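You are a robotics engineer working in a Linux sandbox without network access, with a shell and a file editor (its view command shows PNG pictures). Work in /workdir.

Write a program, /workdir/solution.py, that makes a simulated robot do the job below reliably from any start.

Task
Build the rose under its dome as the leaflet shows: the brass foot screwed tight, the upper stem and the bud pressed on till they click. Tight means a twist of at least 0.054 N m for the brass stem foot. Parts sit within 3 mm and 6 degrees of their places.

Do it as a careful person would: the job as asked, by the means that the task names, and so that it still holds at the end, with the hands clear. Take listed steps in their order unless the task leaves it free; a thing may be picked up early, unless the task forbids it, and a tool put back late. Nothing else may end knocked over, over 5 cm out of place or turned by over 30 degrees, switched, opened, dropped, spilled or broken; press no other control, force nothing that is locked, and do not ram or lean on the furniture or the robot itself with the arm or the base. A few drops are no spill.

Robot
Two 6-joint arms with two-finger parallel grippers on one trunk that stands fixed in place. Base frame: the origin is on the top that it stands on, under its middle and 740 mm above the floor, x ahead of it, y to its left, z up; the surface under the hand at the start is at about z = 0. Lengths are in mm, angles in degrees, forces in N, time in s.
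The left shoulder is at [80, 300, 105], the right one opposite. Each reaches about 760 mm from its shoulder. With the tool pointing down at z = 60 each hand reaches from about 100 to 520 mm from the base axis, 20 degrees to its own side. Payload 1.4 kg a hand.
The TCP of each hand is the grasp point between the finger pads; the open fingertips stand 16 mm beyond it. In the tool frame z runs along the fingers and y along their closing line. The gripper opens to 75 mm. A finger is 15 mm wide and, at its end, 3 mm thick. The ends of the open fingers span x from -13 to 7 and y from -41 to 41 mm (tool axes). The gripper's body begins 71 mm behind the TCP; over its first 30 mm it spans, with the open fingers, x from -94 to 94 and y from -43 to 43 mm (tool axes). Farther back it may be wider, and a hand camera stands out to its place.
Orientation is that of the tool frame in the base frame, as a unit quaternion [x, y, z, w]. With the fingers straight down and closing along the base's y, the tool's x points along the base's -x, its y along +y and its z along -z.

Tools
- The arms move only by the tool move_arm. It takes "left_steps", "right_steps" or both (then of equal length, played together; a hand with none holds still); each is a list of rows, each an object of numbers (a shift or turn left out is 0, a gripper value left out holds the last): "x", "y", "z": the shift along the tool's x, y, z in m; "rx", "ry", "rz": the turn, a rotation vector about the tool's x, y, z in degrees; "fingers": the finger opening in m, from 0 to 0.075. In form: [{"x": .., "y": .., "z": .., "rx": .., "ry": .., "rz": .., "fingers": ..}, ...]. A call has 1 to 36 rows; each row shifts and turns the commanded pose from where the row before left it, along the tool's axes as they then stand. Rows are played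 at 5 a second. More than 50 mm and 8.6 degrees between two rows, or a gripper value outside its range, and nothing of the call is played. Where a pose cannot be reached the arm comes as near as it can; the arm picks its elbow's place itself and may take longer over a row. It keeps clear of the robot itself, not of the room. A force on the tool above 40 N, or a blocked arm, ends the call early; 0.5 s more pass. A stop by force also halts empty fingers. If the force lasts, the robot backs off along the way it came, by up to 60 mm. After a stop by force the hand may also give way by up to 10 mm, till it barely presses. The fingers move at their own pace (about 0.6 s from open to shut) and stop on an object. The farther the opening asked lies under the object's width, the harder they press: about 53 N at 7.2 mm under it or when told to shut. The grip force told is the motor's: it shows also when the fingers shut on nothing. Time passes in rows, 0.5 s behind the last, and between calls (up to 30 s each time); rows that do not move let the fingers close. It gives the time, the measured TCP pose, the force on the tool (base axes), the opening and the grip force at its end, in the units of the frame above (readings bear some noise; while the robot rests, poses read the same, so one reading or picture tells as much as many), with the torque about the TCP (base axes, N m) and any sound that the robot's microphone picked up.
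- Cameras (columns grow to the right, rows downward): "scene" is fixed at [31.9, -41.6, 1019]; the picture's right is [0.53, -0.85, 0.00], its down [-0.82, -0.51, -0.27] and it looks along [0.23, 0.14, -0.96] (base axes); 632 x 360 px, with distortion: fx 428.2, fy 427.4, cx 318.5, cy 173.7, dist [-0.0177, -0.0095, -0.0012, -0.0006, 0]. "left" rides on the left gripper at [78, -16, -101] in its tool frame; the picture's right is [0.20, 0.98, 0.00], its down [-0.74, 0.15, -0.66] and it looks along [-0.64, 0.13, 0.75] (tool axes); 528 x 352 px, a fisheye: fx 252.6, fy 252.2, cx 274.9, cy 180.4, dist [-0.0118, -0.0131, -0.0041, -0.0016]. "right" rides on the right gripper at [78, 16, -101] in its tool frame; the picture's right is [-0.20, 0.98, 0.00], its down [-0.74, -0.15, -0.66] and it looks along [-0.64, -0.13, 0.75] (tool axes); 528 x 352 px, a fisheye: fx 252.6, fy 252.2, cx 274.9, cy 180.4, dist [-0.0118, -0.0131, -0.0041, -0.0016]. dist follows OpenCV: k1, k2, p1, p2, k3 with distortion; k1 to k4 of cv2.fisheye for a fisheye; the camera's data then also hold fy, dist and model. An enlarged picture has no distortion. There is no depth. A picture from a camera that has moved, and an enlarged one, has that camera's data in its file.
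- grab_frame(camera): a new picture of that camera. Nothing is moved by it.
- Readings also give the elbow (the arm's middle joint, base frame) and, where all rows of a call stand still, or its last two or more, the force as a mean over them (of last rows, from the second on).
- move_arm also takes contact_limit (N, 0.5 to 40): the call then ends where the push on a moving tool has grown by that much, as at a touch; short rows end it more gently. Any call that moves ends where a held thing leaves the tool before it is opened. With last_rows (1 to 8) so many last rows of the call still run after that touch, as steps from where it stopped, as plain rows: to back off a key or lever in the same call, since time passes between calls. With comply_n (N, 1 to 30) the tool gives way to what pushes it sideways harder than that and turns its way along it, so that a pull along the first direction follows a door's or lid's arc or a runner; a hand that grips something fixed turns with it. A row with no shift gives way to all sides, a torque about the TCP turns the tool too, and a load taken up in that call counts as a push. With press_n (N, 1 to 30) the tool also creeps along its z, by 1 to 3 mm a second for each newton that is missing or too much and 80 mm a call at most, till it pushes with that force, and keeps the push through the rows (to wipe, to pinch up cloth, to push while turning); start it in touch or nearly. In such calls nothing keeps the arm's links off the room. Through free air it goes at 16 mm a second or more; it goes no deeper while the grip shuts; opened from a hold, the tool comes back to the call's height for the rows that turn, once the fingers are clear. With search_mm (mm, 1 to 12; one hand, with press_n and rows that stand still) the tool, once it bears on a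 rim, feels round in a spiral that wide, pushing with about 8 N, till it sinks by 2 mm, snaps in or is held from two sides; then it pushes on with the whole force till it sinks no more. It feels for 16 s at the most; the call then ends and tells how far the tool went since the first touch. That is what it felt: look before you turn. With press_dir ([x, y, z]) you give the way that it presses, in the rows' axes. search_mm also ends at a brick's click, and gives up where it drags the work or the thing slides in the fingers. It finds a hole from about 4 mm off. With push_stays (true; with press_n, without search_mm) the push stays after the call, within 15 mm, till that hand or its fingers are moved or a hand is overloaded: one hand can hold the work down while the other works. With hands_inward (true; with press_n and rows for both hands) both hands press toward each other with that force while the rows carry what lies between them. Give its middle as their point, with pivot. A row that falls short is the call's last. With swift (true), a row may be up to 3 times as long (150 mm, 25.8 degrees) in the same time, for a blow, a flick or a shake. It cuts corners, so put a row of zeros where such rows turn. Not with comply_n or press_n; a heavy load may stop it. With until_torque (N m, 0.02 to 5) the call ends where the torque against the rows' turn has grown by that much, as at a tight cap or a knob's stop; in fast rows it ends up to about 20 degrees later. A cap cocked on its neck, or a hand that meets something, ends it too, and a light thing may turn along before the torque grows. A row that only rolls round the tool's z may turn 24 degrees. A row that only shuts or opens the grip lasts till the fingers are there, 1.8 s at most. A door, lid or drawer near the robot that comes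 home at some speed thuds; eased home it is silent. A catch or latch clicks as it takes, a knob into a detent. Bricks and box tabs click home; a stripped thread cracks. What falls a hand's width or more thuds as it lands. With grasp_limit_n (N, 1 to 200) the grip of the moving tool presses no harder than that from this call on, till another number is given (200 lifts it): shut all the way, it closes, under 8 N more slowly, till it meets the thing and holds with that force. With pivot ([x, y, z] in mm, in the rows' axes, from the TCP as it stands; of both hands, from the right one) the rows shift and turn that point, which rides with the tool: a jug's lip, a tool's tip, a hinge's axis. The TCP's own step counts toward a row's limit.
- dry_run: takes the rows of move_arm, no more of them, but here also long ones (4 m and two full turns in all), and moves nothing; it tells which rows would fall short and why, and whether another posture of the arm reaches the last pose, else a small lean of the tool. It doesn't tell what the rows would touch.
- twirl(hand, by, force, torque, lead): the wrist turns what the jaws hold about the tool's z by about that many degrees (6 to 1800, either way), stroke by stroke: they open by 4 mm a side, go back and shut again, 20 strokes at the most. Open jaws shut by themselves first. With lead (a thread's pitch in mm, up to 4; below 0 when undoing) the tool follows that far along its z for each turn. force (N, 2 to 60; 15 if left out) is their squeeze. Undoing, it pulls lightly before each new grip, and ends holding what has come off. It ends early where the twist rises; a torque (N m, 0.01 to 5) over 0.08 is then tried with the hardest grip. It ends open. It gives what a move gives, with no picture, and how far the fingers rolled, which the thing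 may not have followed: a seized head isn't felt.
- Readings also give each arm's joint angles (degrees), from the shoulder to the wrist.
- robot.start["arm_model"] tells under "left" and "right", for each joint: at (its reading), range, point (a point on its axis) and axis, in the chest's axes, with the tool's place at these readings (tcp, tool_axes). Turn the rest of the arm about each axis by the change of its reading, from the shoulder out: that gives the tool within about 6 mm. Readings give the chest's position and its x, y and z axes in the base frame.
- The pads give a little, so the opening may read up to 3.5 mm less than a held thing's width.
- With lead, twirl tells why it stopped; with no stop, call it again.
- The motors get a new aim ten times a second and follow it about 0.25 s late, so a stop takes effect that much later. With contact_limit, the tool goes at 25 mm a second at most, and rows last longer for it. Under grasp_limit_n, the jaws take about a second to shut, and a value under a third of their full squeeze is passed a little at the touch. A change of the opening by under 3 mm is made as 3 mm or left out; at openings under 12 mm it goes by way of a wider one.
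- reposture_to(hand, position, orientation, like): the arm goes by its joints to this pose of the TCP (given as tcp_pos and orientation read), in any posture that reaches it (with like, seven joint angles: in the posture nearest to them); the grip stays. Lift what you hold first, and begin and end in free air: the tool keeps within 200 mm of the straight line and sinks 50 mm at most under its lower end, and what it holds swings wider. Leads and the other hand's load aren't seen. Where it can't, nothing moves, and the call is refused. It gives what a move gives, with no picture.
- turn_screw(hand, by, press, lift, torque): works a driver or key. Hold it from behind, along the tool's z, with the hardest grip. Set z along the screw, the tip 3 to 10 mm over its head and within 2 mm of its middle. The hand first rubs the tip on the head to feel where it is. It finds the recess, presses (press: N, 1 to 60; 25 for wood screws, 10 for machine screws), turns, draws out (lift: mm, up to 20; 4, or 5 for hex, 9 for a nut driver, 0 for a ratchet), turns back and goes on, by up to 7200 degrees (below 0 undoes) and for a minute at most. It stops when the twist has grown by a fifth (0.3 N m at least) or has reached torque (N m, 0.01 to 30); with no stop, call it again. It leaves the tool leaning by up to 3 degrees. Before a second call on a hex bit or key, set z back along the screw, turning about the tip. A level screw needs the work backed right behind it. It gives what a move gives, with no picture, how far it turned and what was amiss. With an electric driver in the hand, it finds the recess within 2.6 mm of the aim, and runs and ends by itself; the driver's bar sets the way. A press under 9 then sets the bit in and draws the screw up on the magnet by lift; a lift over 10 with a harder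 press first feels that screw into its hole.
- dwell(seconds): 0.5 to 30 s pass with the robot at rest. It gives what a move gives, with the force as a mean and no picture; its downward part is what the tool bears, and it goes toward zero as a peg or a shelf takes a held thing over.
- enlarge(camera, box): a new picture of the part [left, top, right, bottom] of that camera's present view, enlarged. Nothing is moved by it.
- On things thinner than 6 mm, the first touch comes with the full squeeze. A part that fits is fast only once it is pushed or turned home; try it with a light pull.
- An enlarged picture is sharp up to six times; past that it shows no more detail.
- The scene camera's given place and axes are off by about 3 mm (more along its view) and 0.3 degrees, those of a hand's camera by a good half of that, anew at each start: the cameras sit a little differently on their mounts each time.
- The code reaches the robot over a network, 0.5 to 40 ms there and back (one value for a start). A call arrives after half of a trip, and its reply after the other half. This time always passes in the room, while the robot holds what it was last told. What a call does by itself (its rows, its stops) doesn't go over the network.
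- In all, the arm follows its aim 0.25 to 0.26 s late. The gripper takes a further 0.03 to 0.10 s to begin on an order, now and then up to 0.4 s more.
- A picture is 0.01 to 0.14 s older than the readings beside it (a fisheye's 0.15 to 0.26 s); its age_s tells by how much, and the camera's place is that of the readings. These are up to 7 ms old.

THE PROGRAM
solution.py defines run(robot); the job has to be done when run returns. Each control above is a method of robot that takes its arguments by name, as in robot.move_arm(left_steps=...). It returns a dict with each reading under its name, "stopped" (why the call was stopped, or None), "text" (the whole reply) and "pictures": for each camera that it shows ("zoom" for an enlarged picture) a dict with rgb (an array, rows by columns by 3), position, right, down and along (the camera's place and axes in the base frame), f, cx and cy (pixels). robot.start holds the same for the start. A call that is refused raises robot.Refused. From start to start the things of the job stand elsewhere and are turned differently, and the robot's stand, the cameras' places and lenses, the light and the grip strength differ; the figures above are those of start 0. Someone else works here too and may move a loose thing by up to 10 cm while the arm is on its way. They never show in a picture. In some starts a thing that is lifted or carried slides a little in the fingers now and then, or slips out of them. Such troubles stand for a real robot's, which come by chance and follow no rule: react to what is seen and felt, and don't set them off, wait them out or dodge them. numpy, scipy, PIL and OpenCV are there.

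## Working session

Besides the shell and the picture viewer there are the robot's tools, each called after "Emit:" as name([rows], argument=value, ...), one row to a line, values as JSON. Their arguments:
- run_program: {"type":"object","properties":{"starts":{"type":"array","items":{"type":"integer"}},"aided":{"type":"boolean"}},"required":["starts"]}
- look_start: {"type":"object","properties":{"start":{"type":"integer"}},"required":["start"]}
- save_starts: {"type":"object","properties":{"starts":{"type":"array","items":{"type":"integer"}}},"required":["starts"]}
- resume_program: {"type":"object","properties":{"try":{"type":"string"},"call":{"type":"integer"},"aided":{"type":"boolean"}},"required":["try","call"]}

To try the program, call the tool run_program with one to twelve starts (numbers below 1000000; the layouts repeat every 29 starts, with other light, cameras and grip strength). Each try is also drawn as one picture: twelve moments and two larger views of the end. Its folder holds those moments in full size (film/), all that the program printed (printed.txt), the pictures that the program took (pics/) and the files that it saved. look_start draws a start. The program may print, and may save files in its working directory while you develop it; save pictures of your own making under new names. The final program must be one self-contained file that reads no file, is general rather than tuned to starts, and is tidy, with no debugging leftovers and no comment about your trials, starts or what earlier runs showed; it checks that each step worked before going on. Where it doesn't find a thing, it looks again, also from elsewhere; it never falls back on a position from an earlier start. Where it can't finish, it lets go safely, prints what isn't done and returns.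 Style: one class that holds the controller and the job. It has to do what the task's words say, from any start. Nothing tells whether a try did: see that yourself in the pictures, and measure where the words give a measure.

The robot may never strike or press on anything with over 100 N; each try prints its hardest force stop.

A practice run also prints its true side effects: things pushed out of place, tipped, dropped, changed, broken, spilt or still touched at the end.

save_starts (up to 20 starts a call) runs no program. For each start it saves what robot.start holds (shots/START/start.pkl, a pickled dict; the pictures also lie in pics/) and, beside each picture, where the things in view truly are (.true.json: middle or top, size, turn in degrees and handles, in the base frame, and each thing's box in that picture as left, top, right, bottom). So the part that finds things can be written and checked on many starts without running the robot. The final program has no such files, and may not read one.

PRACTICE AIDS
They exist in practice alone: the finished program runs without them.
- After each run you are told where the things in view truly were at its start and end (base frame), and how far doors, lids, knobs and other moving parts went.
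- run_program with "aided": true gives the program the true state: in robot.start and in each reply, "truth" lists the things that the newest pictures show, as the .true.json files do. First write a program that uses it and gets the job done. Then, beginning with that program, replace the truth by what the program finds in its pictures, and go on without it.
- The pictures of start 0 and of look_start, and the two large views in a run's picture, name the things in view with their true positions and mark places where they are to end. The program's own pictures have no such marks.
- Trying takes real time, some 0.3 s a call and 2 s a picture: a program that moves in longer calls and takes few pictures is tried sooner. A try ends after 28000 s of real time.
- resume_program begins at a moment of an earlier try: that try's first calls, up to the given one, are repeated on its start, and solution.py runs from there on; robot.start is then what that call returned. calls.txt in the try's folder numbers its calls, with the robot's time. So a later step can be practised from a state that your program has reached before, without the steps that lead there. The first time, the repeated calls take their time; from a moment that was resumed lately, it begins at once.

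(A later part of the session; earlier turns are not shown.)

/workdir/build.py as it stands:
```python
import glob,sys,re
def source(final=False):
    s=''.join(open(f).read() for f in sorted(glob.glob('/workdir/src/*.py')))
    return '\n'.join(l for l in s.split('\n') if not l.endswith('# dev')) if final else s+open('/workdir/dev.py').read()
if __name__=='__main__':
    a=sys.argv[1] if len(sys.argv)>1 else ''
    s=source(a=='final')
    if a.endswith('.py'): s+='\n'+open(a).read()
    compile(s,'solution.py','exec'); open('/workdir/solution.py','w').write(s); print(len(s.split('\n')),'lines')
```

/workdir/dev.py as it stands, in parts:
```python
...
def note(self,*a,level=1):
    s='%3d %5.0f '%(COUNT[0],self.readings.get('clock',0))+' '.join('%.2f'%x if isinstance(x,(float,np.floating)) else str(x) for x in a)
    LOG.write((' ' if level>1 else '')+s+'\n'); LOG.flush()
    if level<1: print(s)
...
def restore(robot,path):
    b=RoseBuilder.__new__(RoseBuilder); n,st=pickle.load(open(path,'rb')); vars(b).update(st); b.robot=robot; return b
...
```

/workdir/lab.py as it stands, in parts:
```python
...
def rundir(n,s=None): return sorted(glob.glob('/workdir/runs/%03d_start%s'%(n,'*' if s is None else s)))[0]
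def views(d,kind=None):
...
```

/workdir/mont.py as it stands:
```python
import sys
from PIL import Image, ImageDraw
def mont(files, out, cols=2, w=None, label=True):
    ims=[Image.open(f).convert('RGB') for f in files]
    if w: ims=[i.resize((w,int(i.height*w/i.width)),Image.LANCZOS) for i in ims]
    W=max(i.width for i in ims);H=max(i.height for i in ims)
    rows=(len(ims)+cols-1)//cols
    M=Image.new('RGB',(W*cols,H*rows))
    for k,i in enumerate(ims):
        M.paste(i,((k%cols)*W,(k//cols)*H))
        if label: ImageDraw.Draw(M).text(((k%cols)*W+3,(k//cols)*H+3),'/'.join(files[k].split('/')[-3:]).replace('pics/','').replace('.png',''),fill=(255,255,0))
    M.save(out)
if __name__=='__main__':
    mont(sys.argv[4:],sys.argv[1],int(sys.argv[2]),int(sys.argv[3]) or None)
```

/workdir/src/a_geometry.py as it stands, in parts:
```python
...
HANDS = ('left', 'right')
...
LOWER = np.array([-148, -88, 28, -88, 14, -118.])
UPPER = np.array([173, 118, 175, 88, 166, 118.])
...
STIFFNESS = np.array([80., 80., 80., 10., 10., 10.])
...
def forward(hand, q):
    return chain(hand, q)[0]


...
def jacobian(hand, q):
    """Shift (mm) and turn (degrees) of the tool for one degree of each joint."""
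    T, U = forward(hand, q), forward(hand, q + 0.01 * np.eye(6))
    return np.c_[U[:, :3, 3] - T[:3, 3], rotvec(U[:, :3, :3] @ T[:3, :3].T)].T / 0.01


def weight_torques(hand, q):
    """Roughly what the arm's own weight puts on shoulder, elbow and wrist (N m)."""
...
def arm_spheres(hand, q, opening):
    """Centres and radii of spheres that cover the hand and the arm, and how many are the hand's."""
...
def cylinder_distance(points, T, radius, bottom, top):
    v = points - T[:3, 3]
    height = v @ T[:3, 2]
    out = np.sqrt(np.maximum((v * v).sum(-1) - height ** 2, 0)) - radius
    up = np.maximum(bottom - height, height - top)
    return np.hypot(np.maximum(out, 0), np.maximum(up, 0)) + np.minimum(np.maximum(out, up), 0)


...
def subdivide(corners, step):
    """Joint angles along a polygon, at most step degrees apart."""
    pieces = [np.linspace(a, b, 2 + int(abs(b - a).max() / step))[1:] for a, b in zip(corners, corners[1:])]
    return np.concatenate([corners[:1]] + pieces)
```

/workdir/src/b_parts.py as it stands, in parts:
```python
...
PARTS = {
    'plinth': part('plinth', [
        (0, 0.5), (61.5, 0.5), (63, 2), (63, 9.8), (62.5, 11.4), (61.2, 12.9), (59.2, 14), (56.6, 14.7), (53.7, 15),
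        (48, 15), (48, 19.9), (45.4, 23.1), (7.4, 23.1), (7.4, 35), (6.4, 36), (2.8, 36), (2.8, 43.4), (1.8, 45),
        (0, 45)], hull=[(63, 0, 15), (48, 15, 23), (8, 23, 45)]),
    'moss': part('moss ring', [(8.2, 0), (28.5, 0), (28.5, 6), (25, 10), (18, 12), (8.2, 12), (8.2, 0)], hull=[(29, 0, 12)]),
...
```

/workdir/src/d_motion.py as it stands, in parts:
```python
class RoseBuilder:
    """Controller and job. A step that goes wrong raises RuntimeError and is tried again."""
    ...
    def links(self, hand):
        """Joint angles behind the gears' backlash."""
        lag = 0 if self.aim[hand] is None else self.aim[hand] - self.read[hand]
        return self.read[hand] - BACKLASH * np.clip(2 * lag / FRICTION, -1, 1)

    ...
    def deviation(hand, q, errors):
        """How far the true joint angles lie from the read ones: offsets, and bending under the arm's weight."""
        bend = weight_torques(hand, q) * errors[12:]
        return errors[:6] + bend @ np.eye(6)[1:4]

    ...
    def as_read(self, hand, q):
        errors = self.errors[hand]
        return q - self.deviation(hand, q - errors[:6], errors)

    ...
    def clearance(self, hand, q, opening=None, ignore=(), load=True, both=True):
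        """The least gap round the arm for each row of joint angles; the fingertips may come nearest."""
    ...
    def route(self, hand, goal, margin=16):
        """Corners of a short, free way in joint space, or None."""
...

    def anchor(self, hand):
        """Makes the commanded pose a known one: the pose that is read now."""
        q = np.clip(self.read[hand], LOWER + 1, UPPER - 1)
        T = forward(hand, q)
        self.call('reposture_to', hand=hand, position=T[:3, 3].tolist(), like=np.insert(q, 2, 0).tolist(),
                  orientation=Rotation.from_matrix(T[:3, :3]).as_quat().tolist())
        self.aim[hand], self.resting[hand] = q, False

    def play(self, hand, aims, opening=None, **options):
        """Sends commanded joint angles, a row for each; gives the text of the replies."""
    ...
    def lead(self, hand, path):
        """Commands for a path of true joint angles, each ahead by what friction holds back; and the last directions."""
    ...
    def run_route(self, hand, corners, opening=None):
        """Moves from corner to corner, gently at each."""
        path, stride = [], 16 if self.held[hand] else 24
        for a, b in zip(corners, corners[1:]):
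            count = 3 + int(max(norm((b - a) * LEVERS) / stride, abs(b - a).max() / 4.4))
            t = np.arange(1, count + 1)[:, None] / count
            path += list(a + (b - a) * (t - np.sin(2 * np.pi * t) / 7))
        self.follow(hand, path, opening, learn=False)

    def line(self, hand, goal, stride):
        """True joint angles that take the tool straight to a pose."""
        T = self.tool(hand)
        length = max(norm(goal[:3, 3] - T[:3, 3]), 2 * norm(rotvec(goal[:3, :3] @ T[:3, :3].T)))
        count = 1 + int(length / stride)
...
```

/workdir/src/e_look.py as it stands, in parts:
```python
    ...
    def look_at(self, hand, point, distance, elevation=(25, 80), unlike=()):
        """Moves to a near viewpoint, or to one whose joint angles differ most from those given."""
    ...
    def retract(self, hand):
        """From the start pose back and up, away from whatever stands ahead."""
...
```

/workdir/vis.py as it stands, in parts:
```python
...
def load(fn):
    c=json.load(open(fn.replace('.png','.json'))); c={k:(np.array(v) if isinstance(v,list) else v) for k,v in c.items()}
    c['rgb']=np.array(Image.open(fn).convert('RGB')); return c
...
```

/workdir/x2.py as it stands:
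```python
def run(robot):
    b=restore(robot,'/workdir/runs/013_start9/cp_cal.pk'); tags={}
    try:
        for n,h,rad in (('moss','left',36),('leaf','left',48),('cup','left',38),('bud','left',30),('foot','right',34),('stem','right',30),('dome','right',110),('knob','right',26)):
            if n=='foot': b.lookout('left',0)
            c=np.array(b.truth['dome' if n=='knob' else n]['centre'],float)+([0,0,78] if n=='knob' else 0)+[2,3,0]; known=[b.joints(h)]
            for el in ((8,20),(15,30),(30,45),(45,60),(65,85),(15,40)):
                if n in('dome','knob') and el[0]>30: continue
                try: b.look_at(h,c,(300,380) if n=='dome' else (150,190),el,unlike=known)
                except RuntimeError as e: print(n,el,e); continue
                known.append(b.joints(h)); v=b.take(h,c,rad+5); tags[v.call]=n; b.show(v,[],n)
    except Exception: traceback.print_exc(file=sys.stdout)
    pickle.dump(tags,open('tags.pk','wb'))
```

View /workdir/tmp/m1.png

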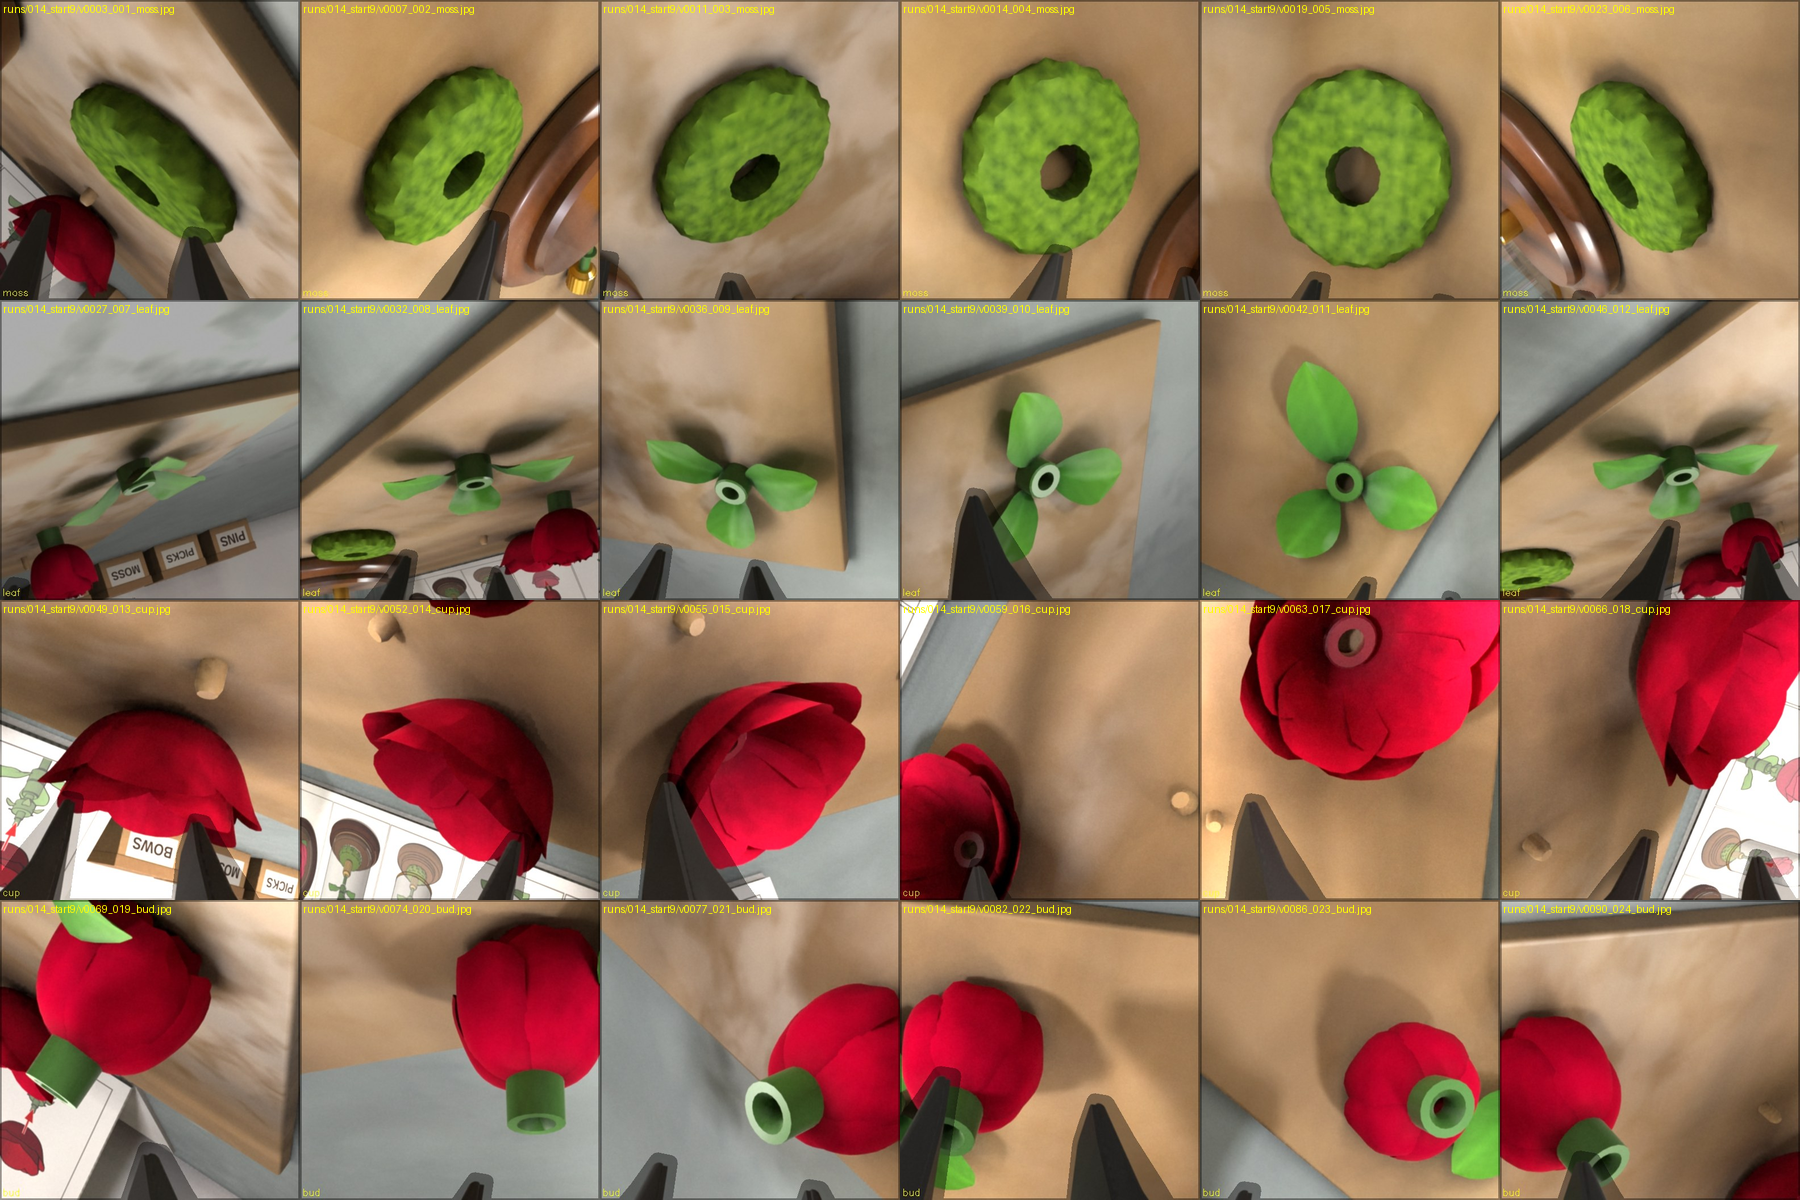

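```bash
cd /workdir && sed -n '50,70p' runs/014_start9/calls.txt | tr '\n' ';'; sed -n '132,152p' runs/014_start9/calls.txt | tr '\n' ';'; python - <<'E'
exec(open('/workdir/lab.py').read())
b=restore(None,'runs/013_start9/cp_cal.pk'); print({n:T[:3,3] for n,T in b.things.items()}); vs={v.call:v for v in views(rundir(14))}
ks=sorted(vs)
for a,c in zip(ks[11:19],ks[12:20]):
    qa,qb=[vs[k].links+b.deviation('left',vs[k].links,b.errors['left']) for k in (a,c)]
    b.read['left']=vs[a].links; b.aim['left']=vs[a].links
    r=b.route('left',qb); Q=subdivide(r,1); g=b.clearance('left',Q); C,R,n=arm_spheres('left',Q,30)
    print(a,c,len(r),qa,qb,g.min(),{k:round((cylinder_distance(C,b.things[k],*PARTS[k].hull[0])-R).min()) for k in('cup','bud','leaf')}, forward('left',qb)[:3,3])
E
```

```text
50 120.5 s move_arm;51 124.2 s move_arm;52 125.2 s dwell;53 125.3 s enlarge;54 131.2 s move_arm;55 132.2 s dwell;56 132.2 s enlarge;57 140.6 s move_arm;58 141.6 s dwell;59 141.6 s enlarge;60 149.4 s move_arm;61 150.4 s dwell;62 150.5 s enlarge;63 155.4 s move_arm;64 163.1 s move_arm;65 164.2 s dwell;66 164.2 s enlarge;67 172.5 s move_arm;68 173.4 s move_arm;69 174.4 s dwell;70 174.4 s enlarge;132 378.6 s move_arm;133 379.6 s dwell;134 379.6 s enlarge;135 385.3 s move_arm;136 386.3 s dwell;137 386.3 s enlarge;138 394.3 s move_arm;139 395.4 s move_arm;140 396.5 s dwell;141 396.5 s enlarge;142 404.4 s move_arm;143 410.0 s move_arm;144 411.0 s dwell;145 411.0 s enlarge;146 417.9 s move_arm;147 418.9 s dwell;148 419.0 s enlarge;149 426.4 s move_arm;150 427.4 s dwell;151 427.4 s enlarge;152 436.6 s move_arm;{'plinth': array([312.47,  53.91,   9.  ]), 'moss': array([269., 157.,   9.]), 'leaf': array([240., 292.,   9.]), 'cup': array([416., 207.,   9.]), 'dome': array([412., -85.,   9.]), 'foot':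 array([292., -71., -12.]), 'stem': array([ 234., -138.,  -11.]), 'bud': array([334., 282.,   9.])}
46 49 3 [ -4.13 -60.22 156.04  44.72  78.27 -47.47] [ 32.43  -0.84 129.95  19.55 131.02  51.63] 4.265154890894991 {'cup': 4, 'bud': 60, 'leaf': 19} [388.46 189.77  57.  ]
49 52 3 [ 32.43  -0.84 129.95  19.55 131.02  51.63] [-11.93  21.57 101.34  49.7   46.   -39.14] 4.265154890894991 {'cup': 4, 'bud': 49, 'leaf': 74} [421.09 278.64  52.14]
52 55 3 [-11.93  21.57 101.34  49.7   46.   -39.14] [ 30.66  43.2   66.44  79.93 113.3   24.13] 5.456463478905874 {'cup': 5, 'bud': 49, 'leaf': 74} [406.08 152.11  47.58]
55 59 3 [ 30.66  43.2   66.44  79.93 113.3   24.13] [ -5.08 -16.09 157.78 -13.54  76.23 104.11] 5.456463478905874 {'cup': 5, 'bud': 7, 'leaf': 42} [395.59 248.47  72.75]
59 63 3 [ -5.08 -16.09 157.78 -13.54  76.23 104.11] [ 24.87  15.5  101.35  66.96  94.92 -90.78] 7.097462188734961 {'cup': 13, 'bud': 7, 'leaf': 42} [375.76 217.65  66.71]
63 66 3 [ 24.87  15.5  101.35  66.96  94.92 -90.78] [ 20.68 -17.09 160.58 -22.79  87.59 -74.2 ] 1.4513770924475295 {'cup': 2, 'bud': 26, 'leaf': 51} [389.09 213.54  62.27]
66 69 3 [ 20.68 -17.09 160.58 -22.79  87.59 -74.2 ] [-59.25  -9.   138.44  66.37  30.04 -80.15] 1.4513770924475295 {'cup': 2, 'bud': 19, 'leaf': 20} [239.56 362.7   70.99]
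69 74 4 [-59.25  -9.   138.44  66.37  30.04 -80.15] [ 16.95  -7.72 125.03  68.49 133.32  81.93] 17.960884223643347 {'cup': 121, 'bud': 39, 'leaf': 32} [276.15 320.26  84.29]
```

View /workdir/runs/014_start9/film.png

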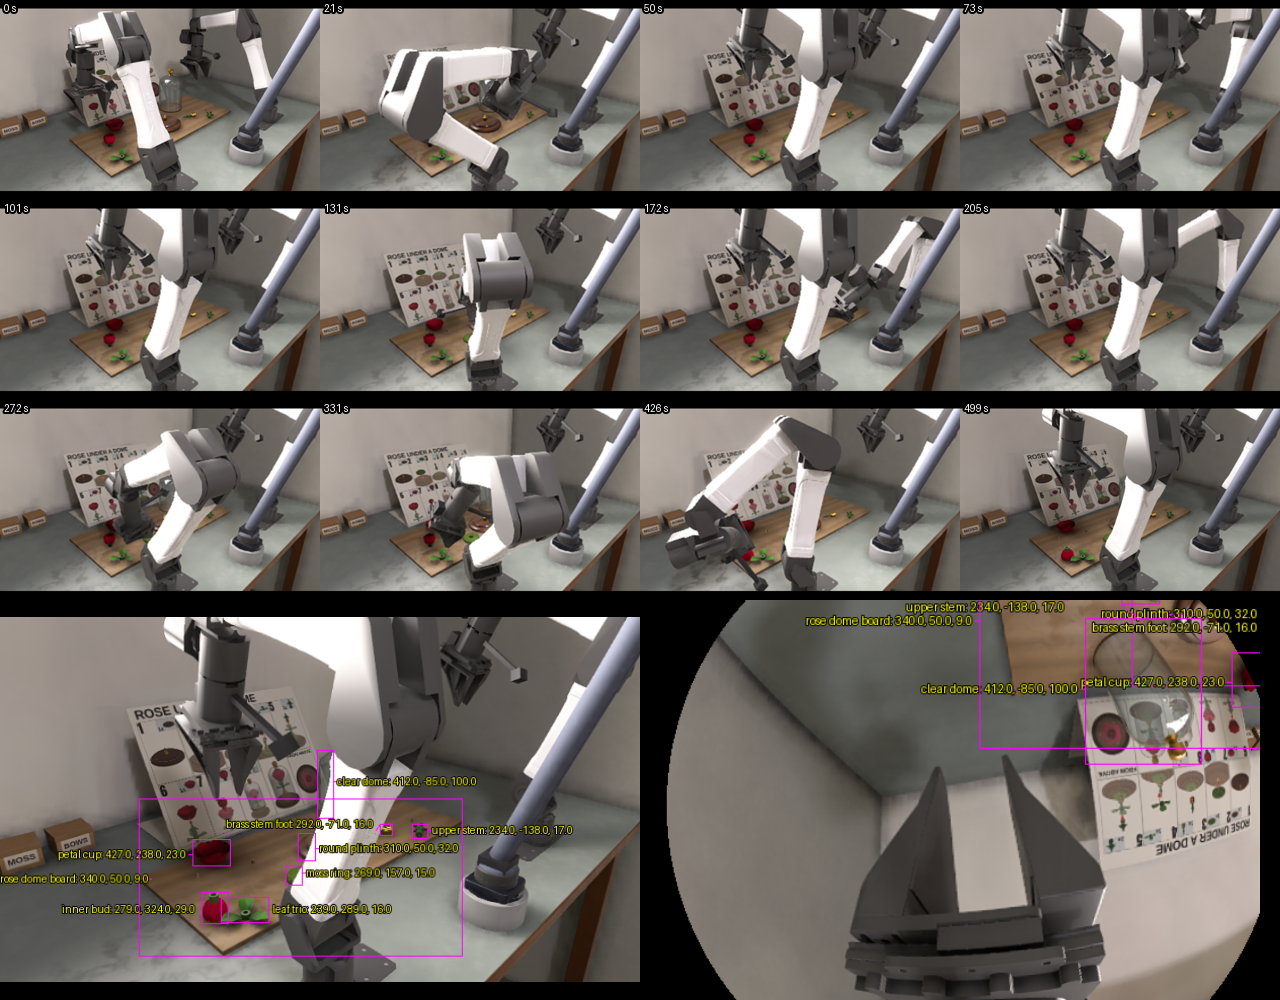

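```bash
cd /workdir && cat >> dev.py <<'E'
MOVES=[]
_follow=RoseBuilder.follow
def follow(self,hand,path,*a,**k):
    dirs=self.lead(hand,path)[1]; q0=self.links(hand); r=_follow(self,hand,path,*a,**k)
    J=jacobian(hand,self.read[hand]); tq=J[:3].T@np.array(self.readings[hand+'_ft_force'])*.057296+J[3:].T@np.array(self.readings[hand+'_moment'])
    MOVES.append(dict(hand=hand,call=COUNT[0],goal=self.as_read(hand,np.array(path[-1])),q0=q0,links=self.links(hand),read=self.read[hand],aim=self.aim[hand],dirs=dirs,tq=tq,n=len(path),held=self.held[hand] and self.held[hand][0]))
    pickle.dump(MOVES,open('moves.pk','wb')); return r
RoseBuilder.follow=follow
E
cat > x3.py <<'E'
def run(robot):
    b=RoseBuilder(robot); b.spot=0
    try:
        for h in HANDS: b.retract(h)
        h='left'
        for k in range(14):
            b.look_at(h,np.array([300,150,150.]),(160,300),unlike=[m['links'] for m in MOVES[-3:]]); m=MOVES[-1]
            print(m['n'],m['dirs'].astype(int),'lag',m['aim']-m['read'],'ft',-m['tq']/STIFFNESS*57.3)
    except Exception: traceback.print_exc(file=sys.stdout)
E
python build.py x3.py
```

```text
975 lines
```

Emit:
run_program(starts=[9], aided=true)

```text
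start 9: the program ran to its end; ended at 134 s after 28 calls; force stops 0; side effects: none; picture: runs/015_start9/film.png
truly, at the start (base frame, mm): round plinth middle [310.0, 50.0, 32.0], turned -90.0 degrees; moss ring middle [269.0, 157.0, 15.0], turned -178.0 degrees; leaf trio middle [240.0, 292.0, 16.0], turned -165.0 degrees; petal cup middle [416.0, 207.0, 23.0], turned 75.0 degrees; clear dome middle [412.0, -85.0, 100.0], turned -90.0 degrees; brass stem foot middle [292.0, -71.0, 16.0], turned 132.0 degrees; upper stem middle [234.0, -138.0, 17.0], turned -164.0 degrees; inner bud middle [334.0, 282.0, 29.0], turned -89.0 degrees; rose dome board middle [340.0, 50.0, 9.0], turned -90.0 degrees; rose dome leaflet middle [607.0, 55.0, 133.0], turned -91.0 degrees; kraft stock box middle [688.0, 404.0, 23.0], turned -88.0 degrees; kraft stock box middle [688.0, 496.0, 23.0], turned -94.0 degrees; kraft stock box middle [688.0, 588.0, 23.0], turned -87.0 degrees
truly, at the end (base frame, mm): round plinth middle [310.0, 50.0, 32.0], turned -90.0 degrees; moss ring middle [269.0, 157.0, 15.0], turned -178.0 degrees; leaf trio middle [240.0, 292.0, 16.0], turned -165.0 degrees; petal cup middle [416.0, 207.0, 23.0], turned 75.0 degrees; clear dome middle [412.0, -85.0, 100.0], turned -90.0 degrees; brass stem foot middle [292.0, -71.0, 16.0], turned 132.0 degrees; upper stem middle [234.0, -138.0, 17.0], turned -164.0 degrees; inner bud middle [334.0, 282.0, 29.0], turned -89.0 degrees; rose dome board middle [340.0, 50.0, 9.0], turned -90.0 degrees; rose dome leaflet middle [607.0, 55.0, 133.0], turned -91.0 degrees
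25 [ 1 -1  1 -1  1 -1] lag [ 0.36 -0.77  1.06 -1.44  0.85 -0.97] ft [-0.29  0.36  1.09  3.31 -1.3   1.13]
42 [-1  1 -1  1 -1  1] lag [-0.77  0.45 -1.06  0.84 -0.98  0.47] ft [-0.08 -0.48 -1.28 -6.16  0.89  1.14]
14 [-1 -1  1 -1 -1 -1] lag [-0.46 -0.26  0.94 -1.27 -0.93 -0.41] ft [-0.15  0.43  1.04  3.83  1.82 -0.91]
49 [-1  1 -1  1 -1 -1] lag [-0.39  0.48 -1.2   1.29 -0.87 -1.48] ft [-0.32 -0.15 -0.68 -3.7   0.68 -0.64]
28 [ 1  1  1 -1  1 -1] lag [ 0.81  0.44  0.89 -0.9   1.08 -0.45] ft [ 0.22  0.31  0.55  0.15 -2.58  0.54]
16 [-1  1 -1  1 -1  1] lag [-0.69  0.54 -1.26  1.27 -1.08  0.85] ft [-0.13 -0.51 -1.32 -5.53  2.06 -1.14]
28 [-1 -1  1 -1 -1  1] lag [-0.56 -0.46  0.7  -1.09 -1.1   0.7 ] ft [-0.13  0.25  0.71  2.73  1.61 -0.64]
45 [-1  1 -1  1 -1 -1] lag [-0.37  0.2  -1.36  1.44 -0.71 -0.73] ft [-0.81 -0.43 -1.15 -4.53  1.96 -0.83]
49 [ 1 -1  1 -1  1  1] lag [ 0.73 -0.54  0.97 -1.16  1.2   0.84] ft [ 0.1   0.31  1.13  4.88 -1.67 -0.41]
43 [-1  1 -1  1 -1 -1] lag [-0.29  0.48 -1.11  1.23 -0.8  -0.61] ft [-0.11 -0.32 -1.07 -4.77  2.22 -1.44]
40 [-1 -1  1 -1 -1  1] lag [-0.65 -0.33  1.01 -1.06 -1.1   0.57] ft [-0.1   0.32  0.96  2.9   1.78 -0.99]
20 [ 1  1 -1  1  1 -1] lag [ 0.33  0.78 -0.99  1.27  0.63 -1.01] ft [-0.14 -0.52 -1.42 -6.51 -1.62  1.13]
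24 [ 1 -1  1 -1  1  1] lag [ 0.36 -0.84  1.23 -1.27  0.8   0.44] ft [ 0.06  0.31  0.96  2.98 -2.18 -0.1 ]
42 [-1 -1  1 -1 -1 -1] lag [-0.45 -0.97  1.21 -1.25 -0.87 -0.8 ] ft [-0.53  0.41  1.18  4.59  1.48  0.43]
```

```bash
cd /workdir && cat > x3.py <<'E'
def run(robot):
    b=RoseBuilder(robot); b.spot=0
    try:
        for h in HANDS: b.retract(h)
        h='left'; q=np.array([20,-10,85,70,90,0.])
        def at(name,q):
            b.play(h,list(subdivide(np.array([b.aim[h],q]),4))[1:]+[q]); print(name,b.aim[h],b.aim[h]-b.read[h])
        at('ref',q)
        for j,v in ((3,85),(3,86.5),(3,87.5),(5,112),(5,117.5),(5,-117.5),(4,160),(4,20)):
            p=q.copy(); p[j]=v; at('lim',p); at('ref',q)
        for p in ([0,-60,156,0,90,0],[0,-30,172,-40,90,0],[0,-70,150,30,90,0]):
            at('lim',np.array(p,float)); at('ref',q)
    except Exception: traceback.print_exc(file=sys.stdout)
E
python build.py x3.py
```

```text
979 lines
```

Emit:
run_program(starts=[9], aided=true)

```text
start 9: the program ran to its end; ended at 108 s after 29 calls; force stops 0; side effects: none; picture: runs/016_start9/film.png
truly, at the start (base frame, mm): round plinth middle [310.0, 50.0, 32.0], turned -90.0 degrees; moss ring middle [269.0, 157.0, 15.0], turned -178.0 degrees; leaf trio middle [240.0, 292.0, 16.0], turned -165.0 degrees; petal cup middle [416.0, 207.0, 23.0], turned 75.0 degrees; clear dome middle [412.0, -85.0, 100.0], turned -90.0 degrees; brass stem foot middle [292.0, -71.0, 16.0], turned 132.0 degrees; upper stem middle [234.0, -138.0, 17.0], turned -164.0 degrees; inner bud middle [334.0, 282.0, 29.0], turned -89.0 degrees; rose dome board middle [340.0, 50.0, 9.0], turned -90.0 degrees; rose dome leaflet middle [607.0, 55.0, 133.0], turned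 -91.0 degrees; kraft stock box middle [688.0, 404.0, 23.0], turned -88.0 degrees; kraft stock box middle [688.0, 496.0, 23.0], turned -94.0 degrees; kraft stock box middle [688.0, 588.0, 23.0], turned -87.0 degrees
truly, at the end (base frame, mm): round plinth middle [310.0, 50.0, 32.0], turned -90.0 degrees; moss ring middle [269.0, 157.0, 15.0], turned -178.0 degrees; leaf trio middle [241.0, 292.0, 16.0], turned -163.0 degrees; petal cup middle [416.0, 207.0, 23.0], turned 75.0 degrees; clear dome middle [412.0, -85.0, 100.0], turned -90.0 degrees; brass stem foot middle [292.0, -71.0, 16.0], turned 132.0 degrees; upper stem middle [234.0, -138.0, 17.0], turned -164.0 degrees; inner bud middle [334.0, 282.0, 29.0], turned -89.0 degrees; rose dome board middle [340.0, 50.0, 9.0], turned -90.0 degrees; rose dome leaflet middle [607.0, 55.0, 133.0], turned -91.0 degrees
ref [ 20. -10.  85.  70.  90.   0.] [ 0.5   0.85 -1.74 -1.19 -0.22 -0.99]
lim [ 20. -10.  85.  85.  90.   0.] [ 0.07  0.65 -1.11  1.45 -0.46 -0.41]
ref [ 20. -10.  85.  70.  90.   0.] [ 0.06  0.63 -1.06 -1.68 -0.18 -0.7 ]
lim [ 20.  -10.   85.   86.5  90.    0. ] [ 0.22  0.6  -0.95  1.3  -0.41 -0.27]
ref [ 20. -10.  85.  70.  90.   0.] [ 0.23  0.6  -0.91 -1.44 -0.11 -0.43]
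lim [ 20.  -10.   85.   87.5  90.    0. ] [ 0.12  0.61 -0.91  1.47 -0.51 -0.09]
ref [ 20. -10.  85.  70.  90.   0.] [ 0.12  0.59 -0.89 -1.29 -0.21 -0.49]
lim [ 20. -10.  85.  70.  90. 112.] [ 0.01  0.38 -0.7  -1.   -0.1   1.1 ]
ref [ 20. -10.  85.  70.  90.   0.] [ 0.01  0.39 -0.62 -0.9  -0.21 -0.9 ]
lim [ 20.  -10.   85.   70.   90.  117.5] [ 0.1   0.37 -0.57 -0.81 -0.12  1.01]
ref [ 20. -10.  85.  70.  90.   0.] [ 0.01  0.35 -0.5  -0.83 -0.19 -1.01]
lim [  20.   -10.    85.    70.    90.  -117.5] [ 0.01  0.34 -0.4  -0.84 -0.22 -0.9 ]
ref [ 20. -10.  85.  70.  90.   0.] [ 0.03  0.31 -0.42 -0.83 -0.13  1.02]
lim [ 20. -10.  85.  70. 160.   0.] [-0.11  0.58 -1.12  0.99  1.01  0.51]
ref [ 20. -10.  85.  70.  90.   0.] [-0.11 -0.27  0.4  -1.32 -1.2  -0.79]
lim [ 20. -10.  85.  70.  20.   0.] [ 0.11 -0.87  1.04 -1.98 -1.2   1.2 ]
ref [ 20. -10.  85.  70.  90.   0.] [-0.09 -0.01 -0.21  0.97  0.88 -0.58]
lim [  0. -60. 156.   0.  90.   0.] [-0.5  -0.61  1.69 -2.41  0.89 -0.68]
ref [ 20. -10.  85.  70.  90.   0.] [ 0.49  0.91 -1.44  1.55 -0.29  0.12]
lim [  0. -30. 172. -40.  90.   0.] [-0.9   0.93  1.39 -2.9   0.21 -0.8 ]
ref [ 20. -10.  85.  70.  90.   0.] [ 0.37  1.21 -1.67  1.51 -0.29 -0.01]
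lim [  0. -70. 150.  30.  90.   0.] [-0.5  -0.58  1.12 -1.62  0.51  0.2 ]
ref [ 20. -10.  85.  70.  90.   0.] [ 0.4   1.18 -2.11  1.71 -0.9  -0.02]
```

```bash
cd /workdir && python - <<'E'
s=open('/workdir/src/d_motion.py').read()
s=s.replace('''    def anchor(self, hand):
        """Makes the commanded pose a known one: the pose that is read now."""
        q = np.clip(self.read[hand], LOWER + 1, UPPER - 1)
''','''    def anchor(self, hand, q=None):
        """Rows are relative; this makes the commanded pose a known one, by default the one that is read."""
        q = np.clip(self.read[hand] if q is None else q, LOWER + 0.5, UPPER - 0.5)
''')
s=s.replace("""        self.follow(hand, path, opening, learn=False)
""","""        self.follow(hand, path, opening, learn=False)
        if (abs(self.aim[hand] - self.read[hand] - self.sag[hand]) > 1.3 * self.friction[hand] + 0.8).any():
            self.note('DRIFT', hand, self.aim[hand], self.aim[hand] - self.read[hand], level=0)  # dev
            self.anchor(hand, self.aim[hand])
            self.note('after', self.aim[hand] - self.read[hand], level=0)  # dev
""")
open('/workdir/src/d_motion.py','w').write(s)
s=open('x2.py').read()
s=s.replace("(('moss','left',36),('leaf','left',48),('cup','left',38),('bud','left',30),","(('cup','left',38),('bud','left',30),").replace("(150,190)","(170,210)")
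open('x2.py','w').write(s)
E
python build.py x2.py
```

```text
983 lines
```

Emit:
resume_program(try="013_start9", call=82, aided=true)

```text
start 9: the program ran to its end; ended at 555 s after 126 calls; force stops 0; side effects: none; picture: runs/017_start9/film.png
truly, at the start (base frame, mm): round plinth middle [310.0, 50.0, 32.0], turned -90.0 degrees; moss ring middle [269.0, 157.0, 15.0], turned -178.0 degrees; leaf trio middle [240.0, 292.0, 16.0], turned -165.0 degrees; petal cup middle [416.0, 207.0, 23.0], turned 75.0 degrees; clear dome middle [412.0, -85.0, 100.0], turned -90.0 degrees; brass stem foot middle [292.0, -71.0, 16.0], turned 132.0 degrees; upper stem middle [234.0, -138.0, 17.0], turned -164.0 degrees; inner bud middle [334.0, 282.0, 29.0], turned -89.0 degrees; rose dome board middle [340.0, 50.0, 9.0], turned -90.0 degrees; rose dome leaflet middle [607.0, 55.0, 133.0], turned -91.0 degrees; kraft stock box middle [688.0, 404.0, 23.0], turned -88.0 degrees; kraft stock box middle [688.0, 496.0, 23.0], turned -94.0 degrees; kraft stock box middle [688.0, 588.0, 23.0], turned -87.0 degrees
truly, at the end (base frame, mm): round plinth middle [310.0, 50.0, 32.0], turned -90.0 degrees; moss ring middle [269.0, 157.0, 15.0], turned -178.0 degrees; leaf trio middle [240.0, 292.0, 16.0], turned -165.0 degrees; petal cup middle [416.0, 207.0, 23.0], turned 75.0 degrees; clear dome middle [412.0, -85.0, 100.0], turned -90.0 degrees; brass stem foot middle [292.0, -71.0, 16.0], turned 132.0 degrees; upper stem middle [234.0, -138.0, 17.0], turned -164.0 degrees; inner bud middle [334.0, 282.0, 29.0], turned -89.0 degrees; rose dome board middle [340.0, 50.0, 9.0], turned -90.0 degrees; rose dome leaflet middle [607.0, 55.0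, 133.0], turned -91.0 degrees
 18   267 DRIFT left [ 25.36  26.94  81.05  77.83 114.67 102.74] [ 0.45 -1.96  1.11 -1.11  0.96  0.66]
 19   267 after [ 0.46 -1.97  1.11 -1.1   0.95  0.66]
 94   475 DRIFT right [ 82.83  -5.1  106.38  72.9  155.87 106.01] [ 0.82  1.39 -1.39  2.11  1.46  2.12]
 95   476 after [ 0.57  1.14 -1.28  1.61  1.37  1.59]
```

```bash
cd /workdir && python - <<'E'
exec(open('/workdir/lab.py').read())
b=restore(None,'runs/013_start9/cp_cal.pk')
for m in pickle.load(open('runs/017_start9/moves.pk','rb')):
    h=m['hand']; e=forward(h,m['links'])[:3,3]-forward(h,m['goal'])[:3,3]
    print(m['call'],h[0],m['n'],np.round(m['goal']),m['dirs'].astype(int),m['aim']-m['links'],np.round(e,1))
E
python mont.py tmp/m1.png 8 240 runs/017_start9/v*.jpg
```

```text
1 l 30 [ 42. -15. 163. -24. 113. -60.] [ 1  1  1 -1  1 -1] [ 0.66  0.57  1.35 -1.92  0.97 -0.84] [ 0.7 -2.   0.8]
4 l 23 [ -14.  -20.  152.    4.   32. -102.] [-1 -1 -1  1 -1 -1] [-0.81 -0.86 -1.26  1.29 -1.3  -0.79] [ 0.5 -1.6 -3.2]
8 l 48 [  6. -25. 148.  21.  84.  84.] [1 1 1 1 1 1] [0.6  0.77 0.8  1.65 1.02 0.77] [ 0.9 -1.4  0.4]
12 l 30 [ 43.  17. 104.  50. 132. -37.] [ 1  1 -1  1  1 -1] [ 0.82  1.12 -0.98  1.26  1.14 -0.54] [ 1.1 -1.8  3.4]
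15 l 24 [-5. 43. 64. 82. 63. 11.] [-1  1 -1  1 -1  1] [-0.87  1.44 -0.86  0.9  -1.25  0.66] [ 0.1 -3.   5.4]
18 l 23 [ 24.  27.  80.  79. 114. 102.] [ 1 -1  1 -1  1  1] [ 0.64 -2.02  1.17 -1.22  1.06  0.66] [ 1.3 -2.4 -9.9]
23 l 51 [ -36.  -40.  162.   23.   28. -102.] [-1 -1  1 -1 -1 -1] [-0.55 -0.03  0.86 -1.15 -1.07 -1.15] [0.8 0.  0.8]
26 l 30 [ 50. -52. 168.  19. 131. -52.] [ 1  1  1 -1  1  1] [ 0.83  0.89  1.12 -1.75  1.2   0.85] [ 0.1 -0.7  1.4]
29 l 32 [ -11.   13.   98.   80.   63. -102.] [-1  1 -1  1 -1 -1] [-0.75  1.12 -1.11  1.1  -1.02 -0.77] [ 0.5 -1.7  2.4]
33 l 50 [-11. -51. 150.  52.  81. 106.] [-1 -1  1 -1  1  1] [-0.49 -0.45  1.29 -1.57  0.49  0.51] [1.3 1.3 1.8]
37 l 40 [ 33.   6. 115.  56. 116. -59.] [ 1  1 -1  1  1 -1] [ 0.64  0.99 -1.15  0.88  1.16 -1.17] [-0.9 -1.3  1.7]
41 l 35 [-46.  13. 130.  42.  21.   1.] [-1  1  1  1 -1  1] [-0.63  1.    0.39  1.07 -1.18  0.06] [-1.6 -3.4 -0.6]
44 l 22 [ -1. -18.  88.  90.  86.   3.] [ 1 -1 -1  1  1  1] [ 0.4  -0.93 -1.09  1.01  0.71  0.34] [17.7 -0.8  2.2]
45 r 34 [ 80. -29. 167. -11. 134. -42.] [ 1 -1  1 -1  1 -1] [ 1.06 -0.24  0.95 -1.69  1.77 -0.75] [ 1.  -0.2  0.2]
48 r 26 [ 12. -21. 162. -12.  44.  37.] [-1  1  1 -1 -1  1] [-0.33  0.82  1.09 -1.23 -1.11  1.14] [ 2.2 -0.2  0.8]
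53 r 37 [ 73.  28.  93.  64. 129.  13.] [ 1  1 -1  1  1 -1] [ 0.87  1.52 -1.08  1.44  1.39 -0.34] [ 1.9 -0.   4. ]
58 r 30 [  38.  -15.  127.   47.   74. -109.] [-1 -1  1 -1 -1 -1] [-0.54 -1.36  1.06 -1.26 -1.23 -0.78] [ 1.3  0.8 -2.1]
62 r 53 [ 37. -12. 128.  52.  89. 111.] [-1  1  1  1  1  1] [0.3  0.51 0.74 1.42 1.2  1.44] [ 0.8 -2.5 -1.8]
66 r 19 [ 46. -46. 169.  -4. 104.  59.] [ 1 -1  1 -1  1 -1] [ 1.28 -1.16  0.98 -0.96  2.03 -0.64] [1.6 0.1 0.3]
70 r 36 [ -6.  11. 126.  71.  27. -79.] [-1  1 -1  1 -1 -1] [-0.56  0.88 -0.64  1.6  -1.34 -1.46] [ 2.2 -0.5  0.5]
74 r 39 [ 71.  12. 105.  74. 124.  69.] [ 1  1 -1  1  1  1] [ 0.98  1.36 -0.89  1.36  1.41  1.41] [1.7 0.  3.4]
78 r 33 [ 90. -56. 155.  50. 123. -50.] [ 1 -1  1 -1 -1 -1] [ 1.49 -0.19  0.86 -0.76 -0.68 -0.15] [2.3 0.5 1.8]
81 r 18 [  33.  -60.  153.   47.   68. -111.] [-1 -1 -1 -1 -1 -1] [ 0.29 -0.89 -1.14 -1.27 -0.96 -0.7 ] [ 2.4 -1.7  0.3]
86 r 48 [ 19. -13. 124.  64.  82.  63.] [-1  1 -1  1  1  1] [-0.32  0.56 -0.9   1.25  1.35  1.19] [0.1 0.9 1. ]
90 r 19 [-16. -19. 161.  15.  27.  30.] [-1 -1  1 -1 -1 -1] [-0.58 -1.56  1.21 -1.29 -1.44 -0.79] [ 1.3 -0.3 -2.3]
94 r 37 [ 82.  -6. 108.  71. 155. 105.] [ 1  1 -1  1  1  1] [ 1.01  1.45 -1.45  2.22  1.56  2.12] [ 1.4 -1.5  0.9]
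100 r 43 [ 51. -61. 146.  35. 119. -71.] [-1 -1  1 -1 -1 -1] [-0.35 -0.74  1.15 -1.44 -0.87 -0.85] [0.2 0.2 1.6]
103 r 30 [   8.    4.   75.   77.   59. -100.] [-1  1 -1  1 -1 -1] [-0.6   1.04 -1.04  1.18 -1.41 -0.89] [-1.3 -0.2  1.6]
107 r 39 [ 20. -37. 115.  61.  79.  62.] [ 1 -1  1 -1  1  1] [ 0.64 -0.84  1.13 -1.48  1.06  0.99] [ 1.  -0.5  0.7]
111 r 31 [ 67.   3. 112.  35. 148. -53.] [ 1  1 -1 -1  1 -1] [ 0.67  1.03 -0.82 -1.42  1.5  -0.85] [1.1 0.7 2.3]
116 r 34 [ 10.  12.  75.  69.  38. -64.] [-1  1 -1  1 -1 -1] [-0.47  1.1  -0.87  1.17 -1.42 -0.97] [-0.6 -0.6  2.5]
120 r 33 [ 41.  16.  62.  78. 113.  58.] [ 1  1 -1  1  1  1] [ 0.67  0.76 -0.24  0.81  1.13  1.05] [ 0.6 -1.4  4.1]
124 r 41 [  20.  -37.  140.   19.   59. -111.] [-1 -1  1 -1 -1 -1] [-0.41 -1.39  1.43 -1.5  -1.09 -1.12] [ 2.3  0.4 -0.1]
```

View /workdir/tmp/m1.png

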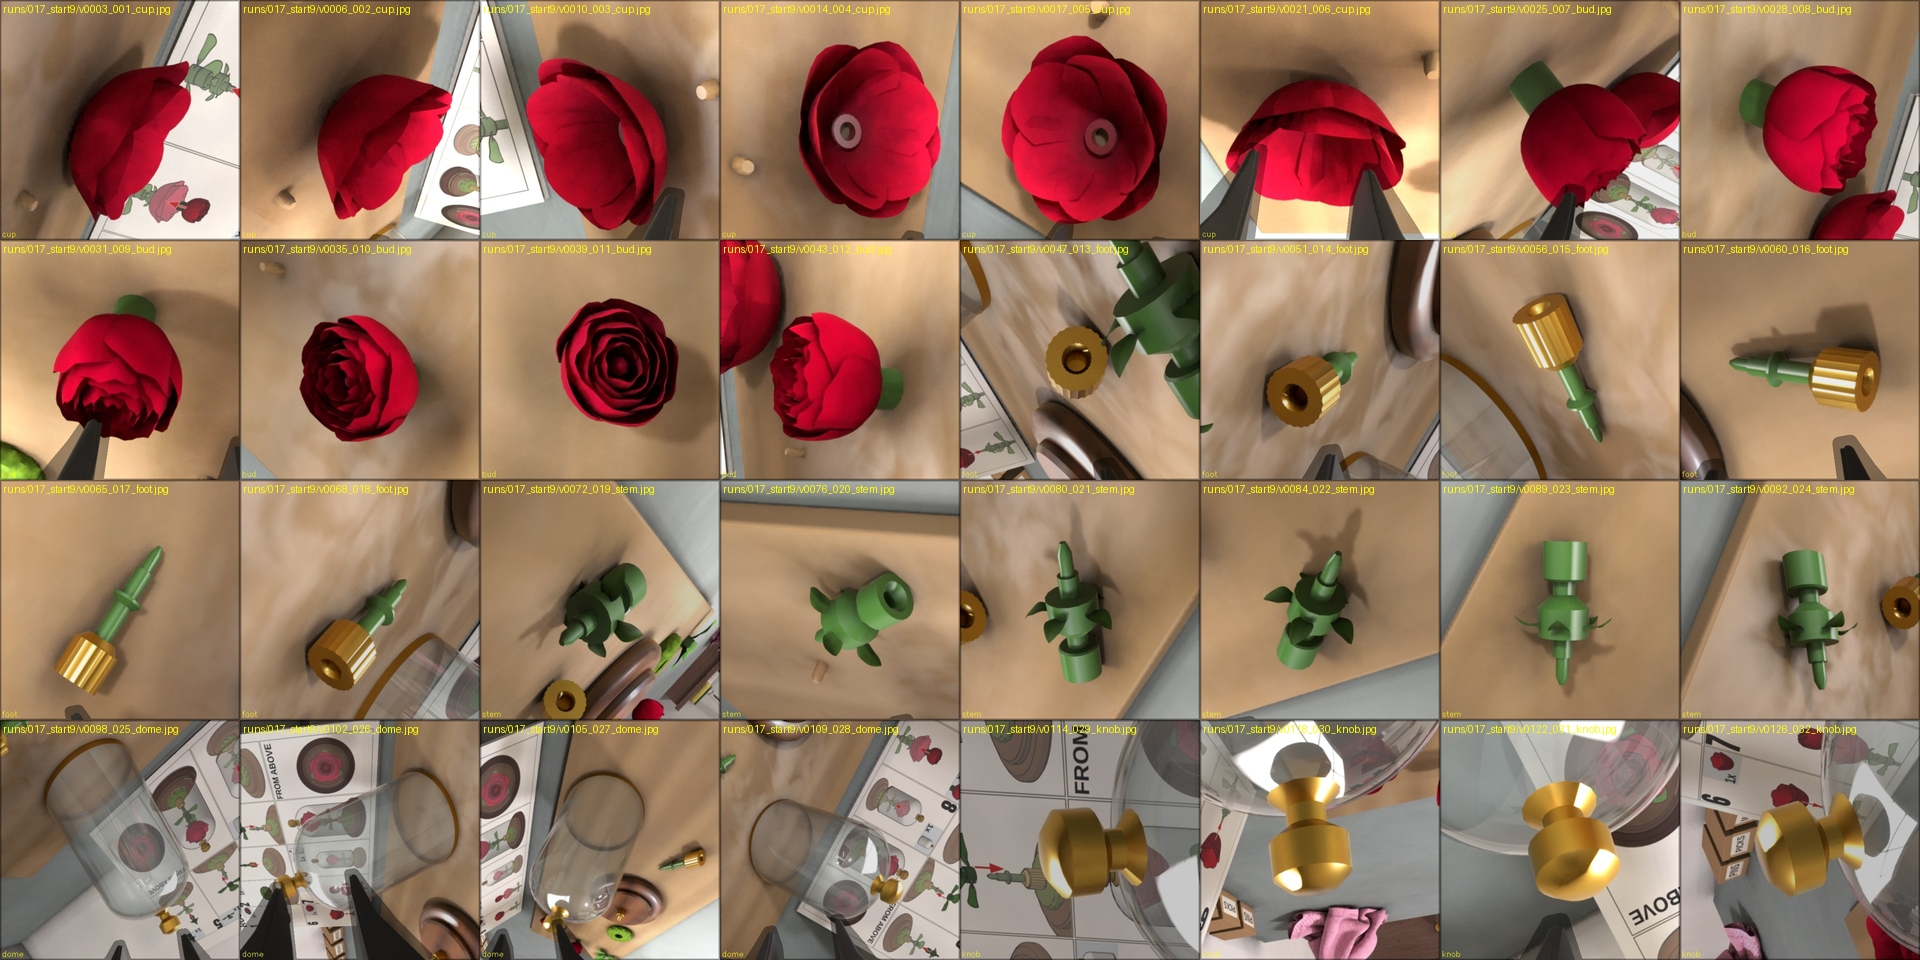

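```bash
cd /workdir && python - <<'E'
exec(open('/workdir/lab.py').read())
M=pickle.load(open('runs/017_start9/moves.pk','rb'))+pickle.load(open('runs/015_start9/moves.pk','rb'))[4:]
for h in HANDS:
    ms=[m for m in M if m['hand']==h]; lag=np.array([m['aim']-m['links'] for m in ms]); D=np.array([m['dirs'] for m in ms]); W=np.array([weight_torques(h,m['links']) for m in ms]); big=np.array([abs(m['goal']-m['q0'])>3 for m in ms])
    print(h,'tau range',W.min(0),W.max(0))
    for j in range(6):
        t=W[:,j-1] if 1<=j<=3 else 0*W[:,0]; A=np.c_[D[:,j],D[:,j]*abs(t),t,np.ones(len(t))][big[:,j]]; y=lag[big[:,j],j]; x=np.linalg.lstsq(A,y,None)[0]; print(j,x,(A@x-y).std(),len(y))
E
```

```text
left tau range [-1.17  3.47 -0.27] [9.92 5.58 1.19]
0 [ 0.69  0.    0.   -0.02] 0.15625609446255162 26
1 [ 0.42  0.15 -0.05  0.01] 0.16995091689658892 24
2 [-0.47  0.32 -0.11  0.43] 0.18294926433946893 26
3 [ 1.03  0.44  0.08 -0.05] 0.20918704850595626 27
4 [ 1.03  0.    0.   -0.05] 0.18193124174857775 27
5 [ 0.74  0.    0.   -0.13] 0.248053045543322 25
right tau range [-1.36  3.37 -0.57] [8.06 5.91 1.31]
0 [0.68 0.   0.   0.29] 0.26052735213731276 19
1 [ 0.72  0.15 -0.1   0.02] 0.3423568860515585 18
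2 [ 0.57  0.09 -0.06  0.39] 0.24698134739351826 17
3 [ 1.43 -0.39 -0.44  0.16] 0.2875996777154809 18
4 [1.32 0.   0.   0.12] 0.24511228764367202 19
5 [1.06 0.   0.   0.27] 0.32737968054894406 20
```

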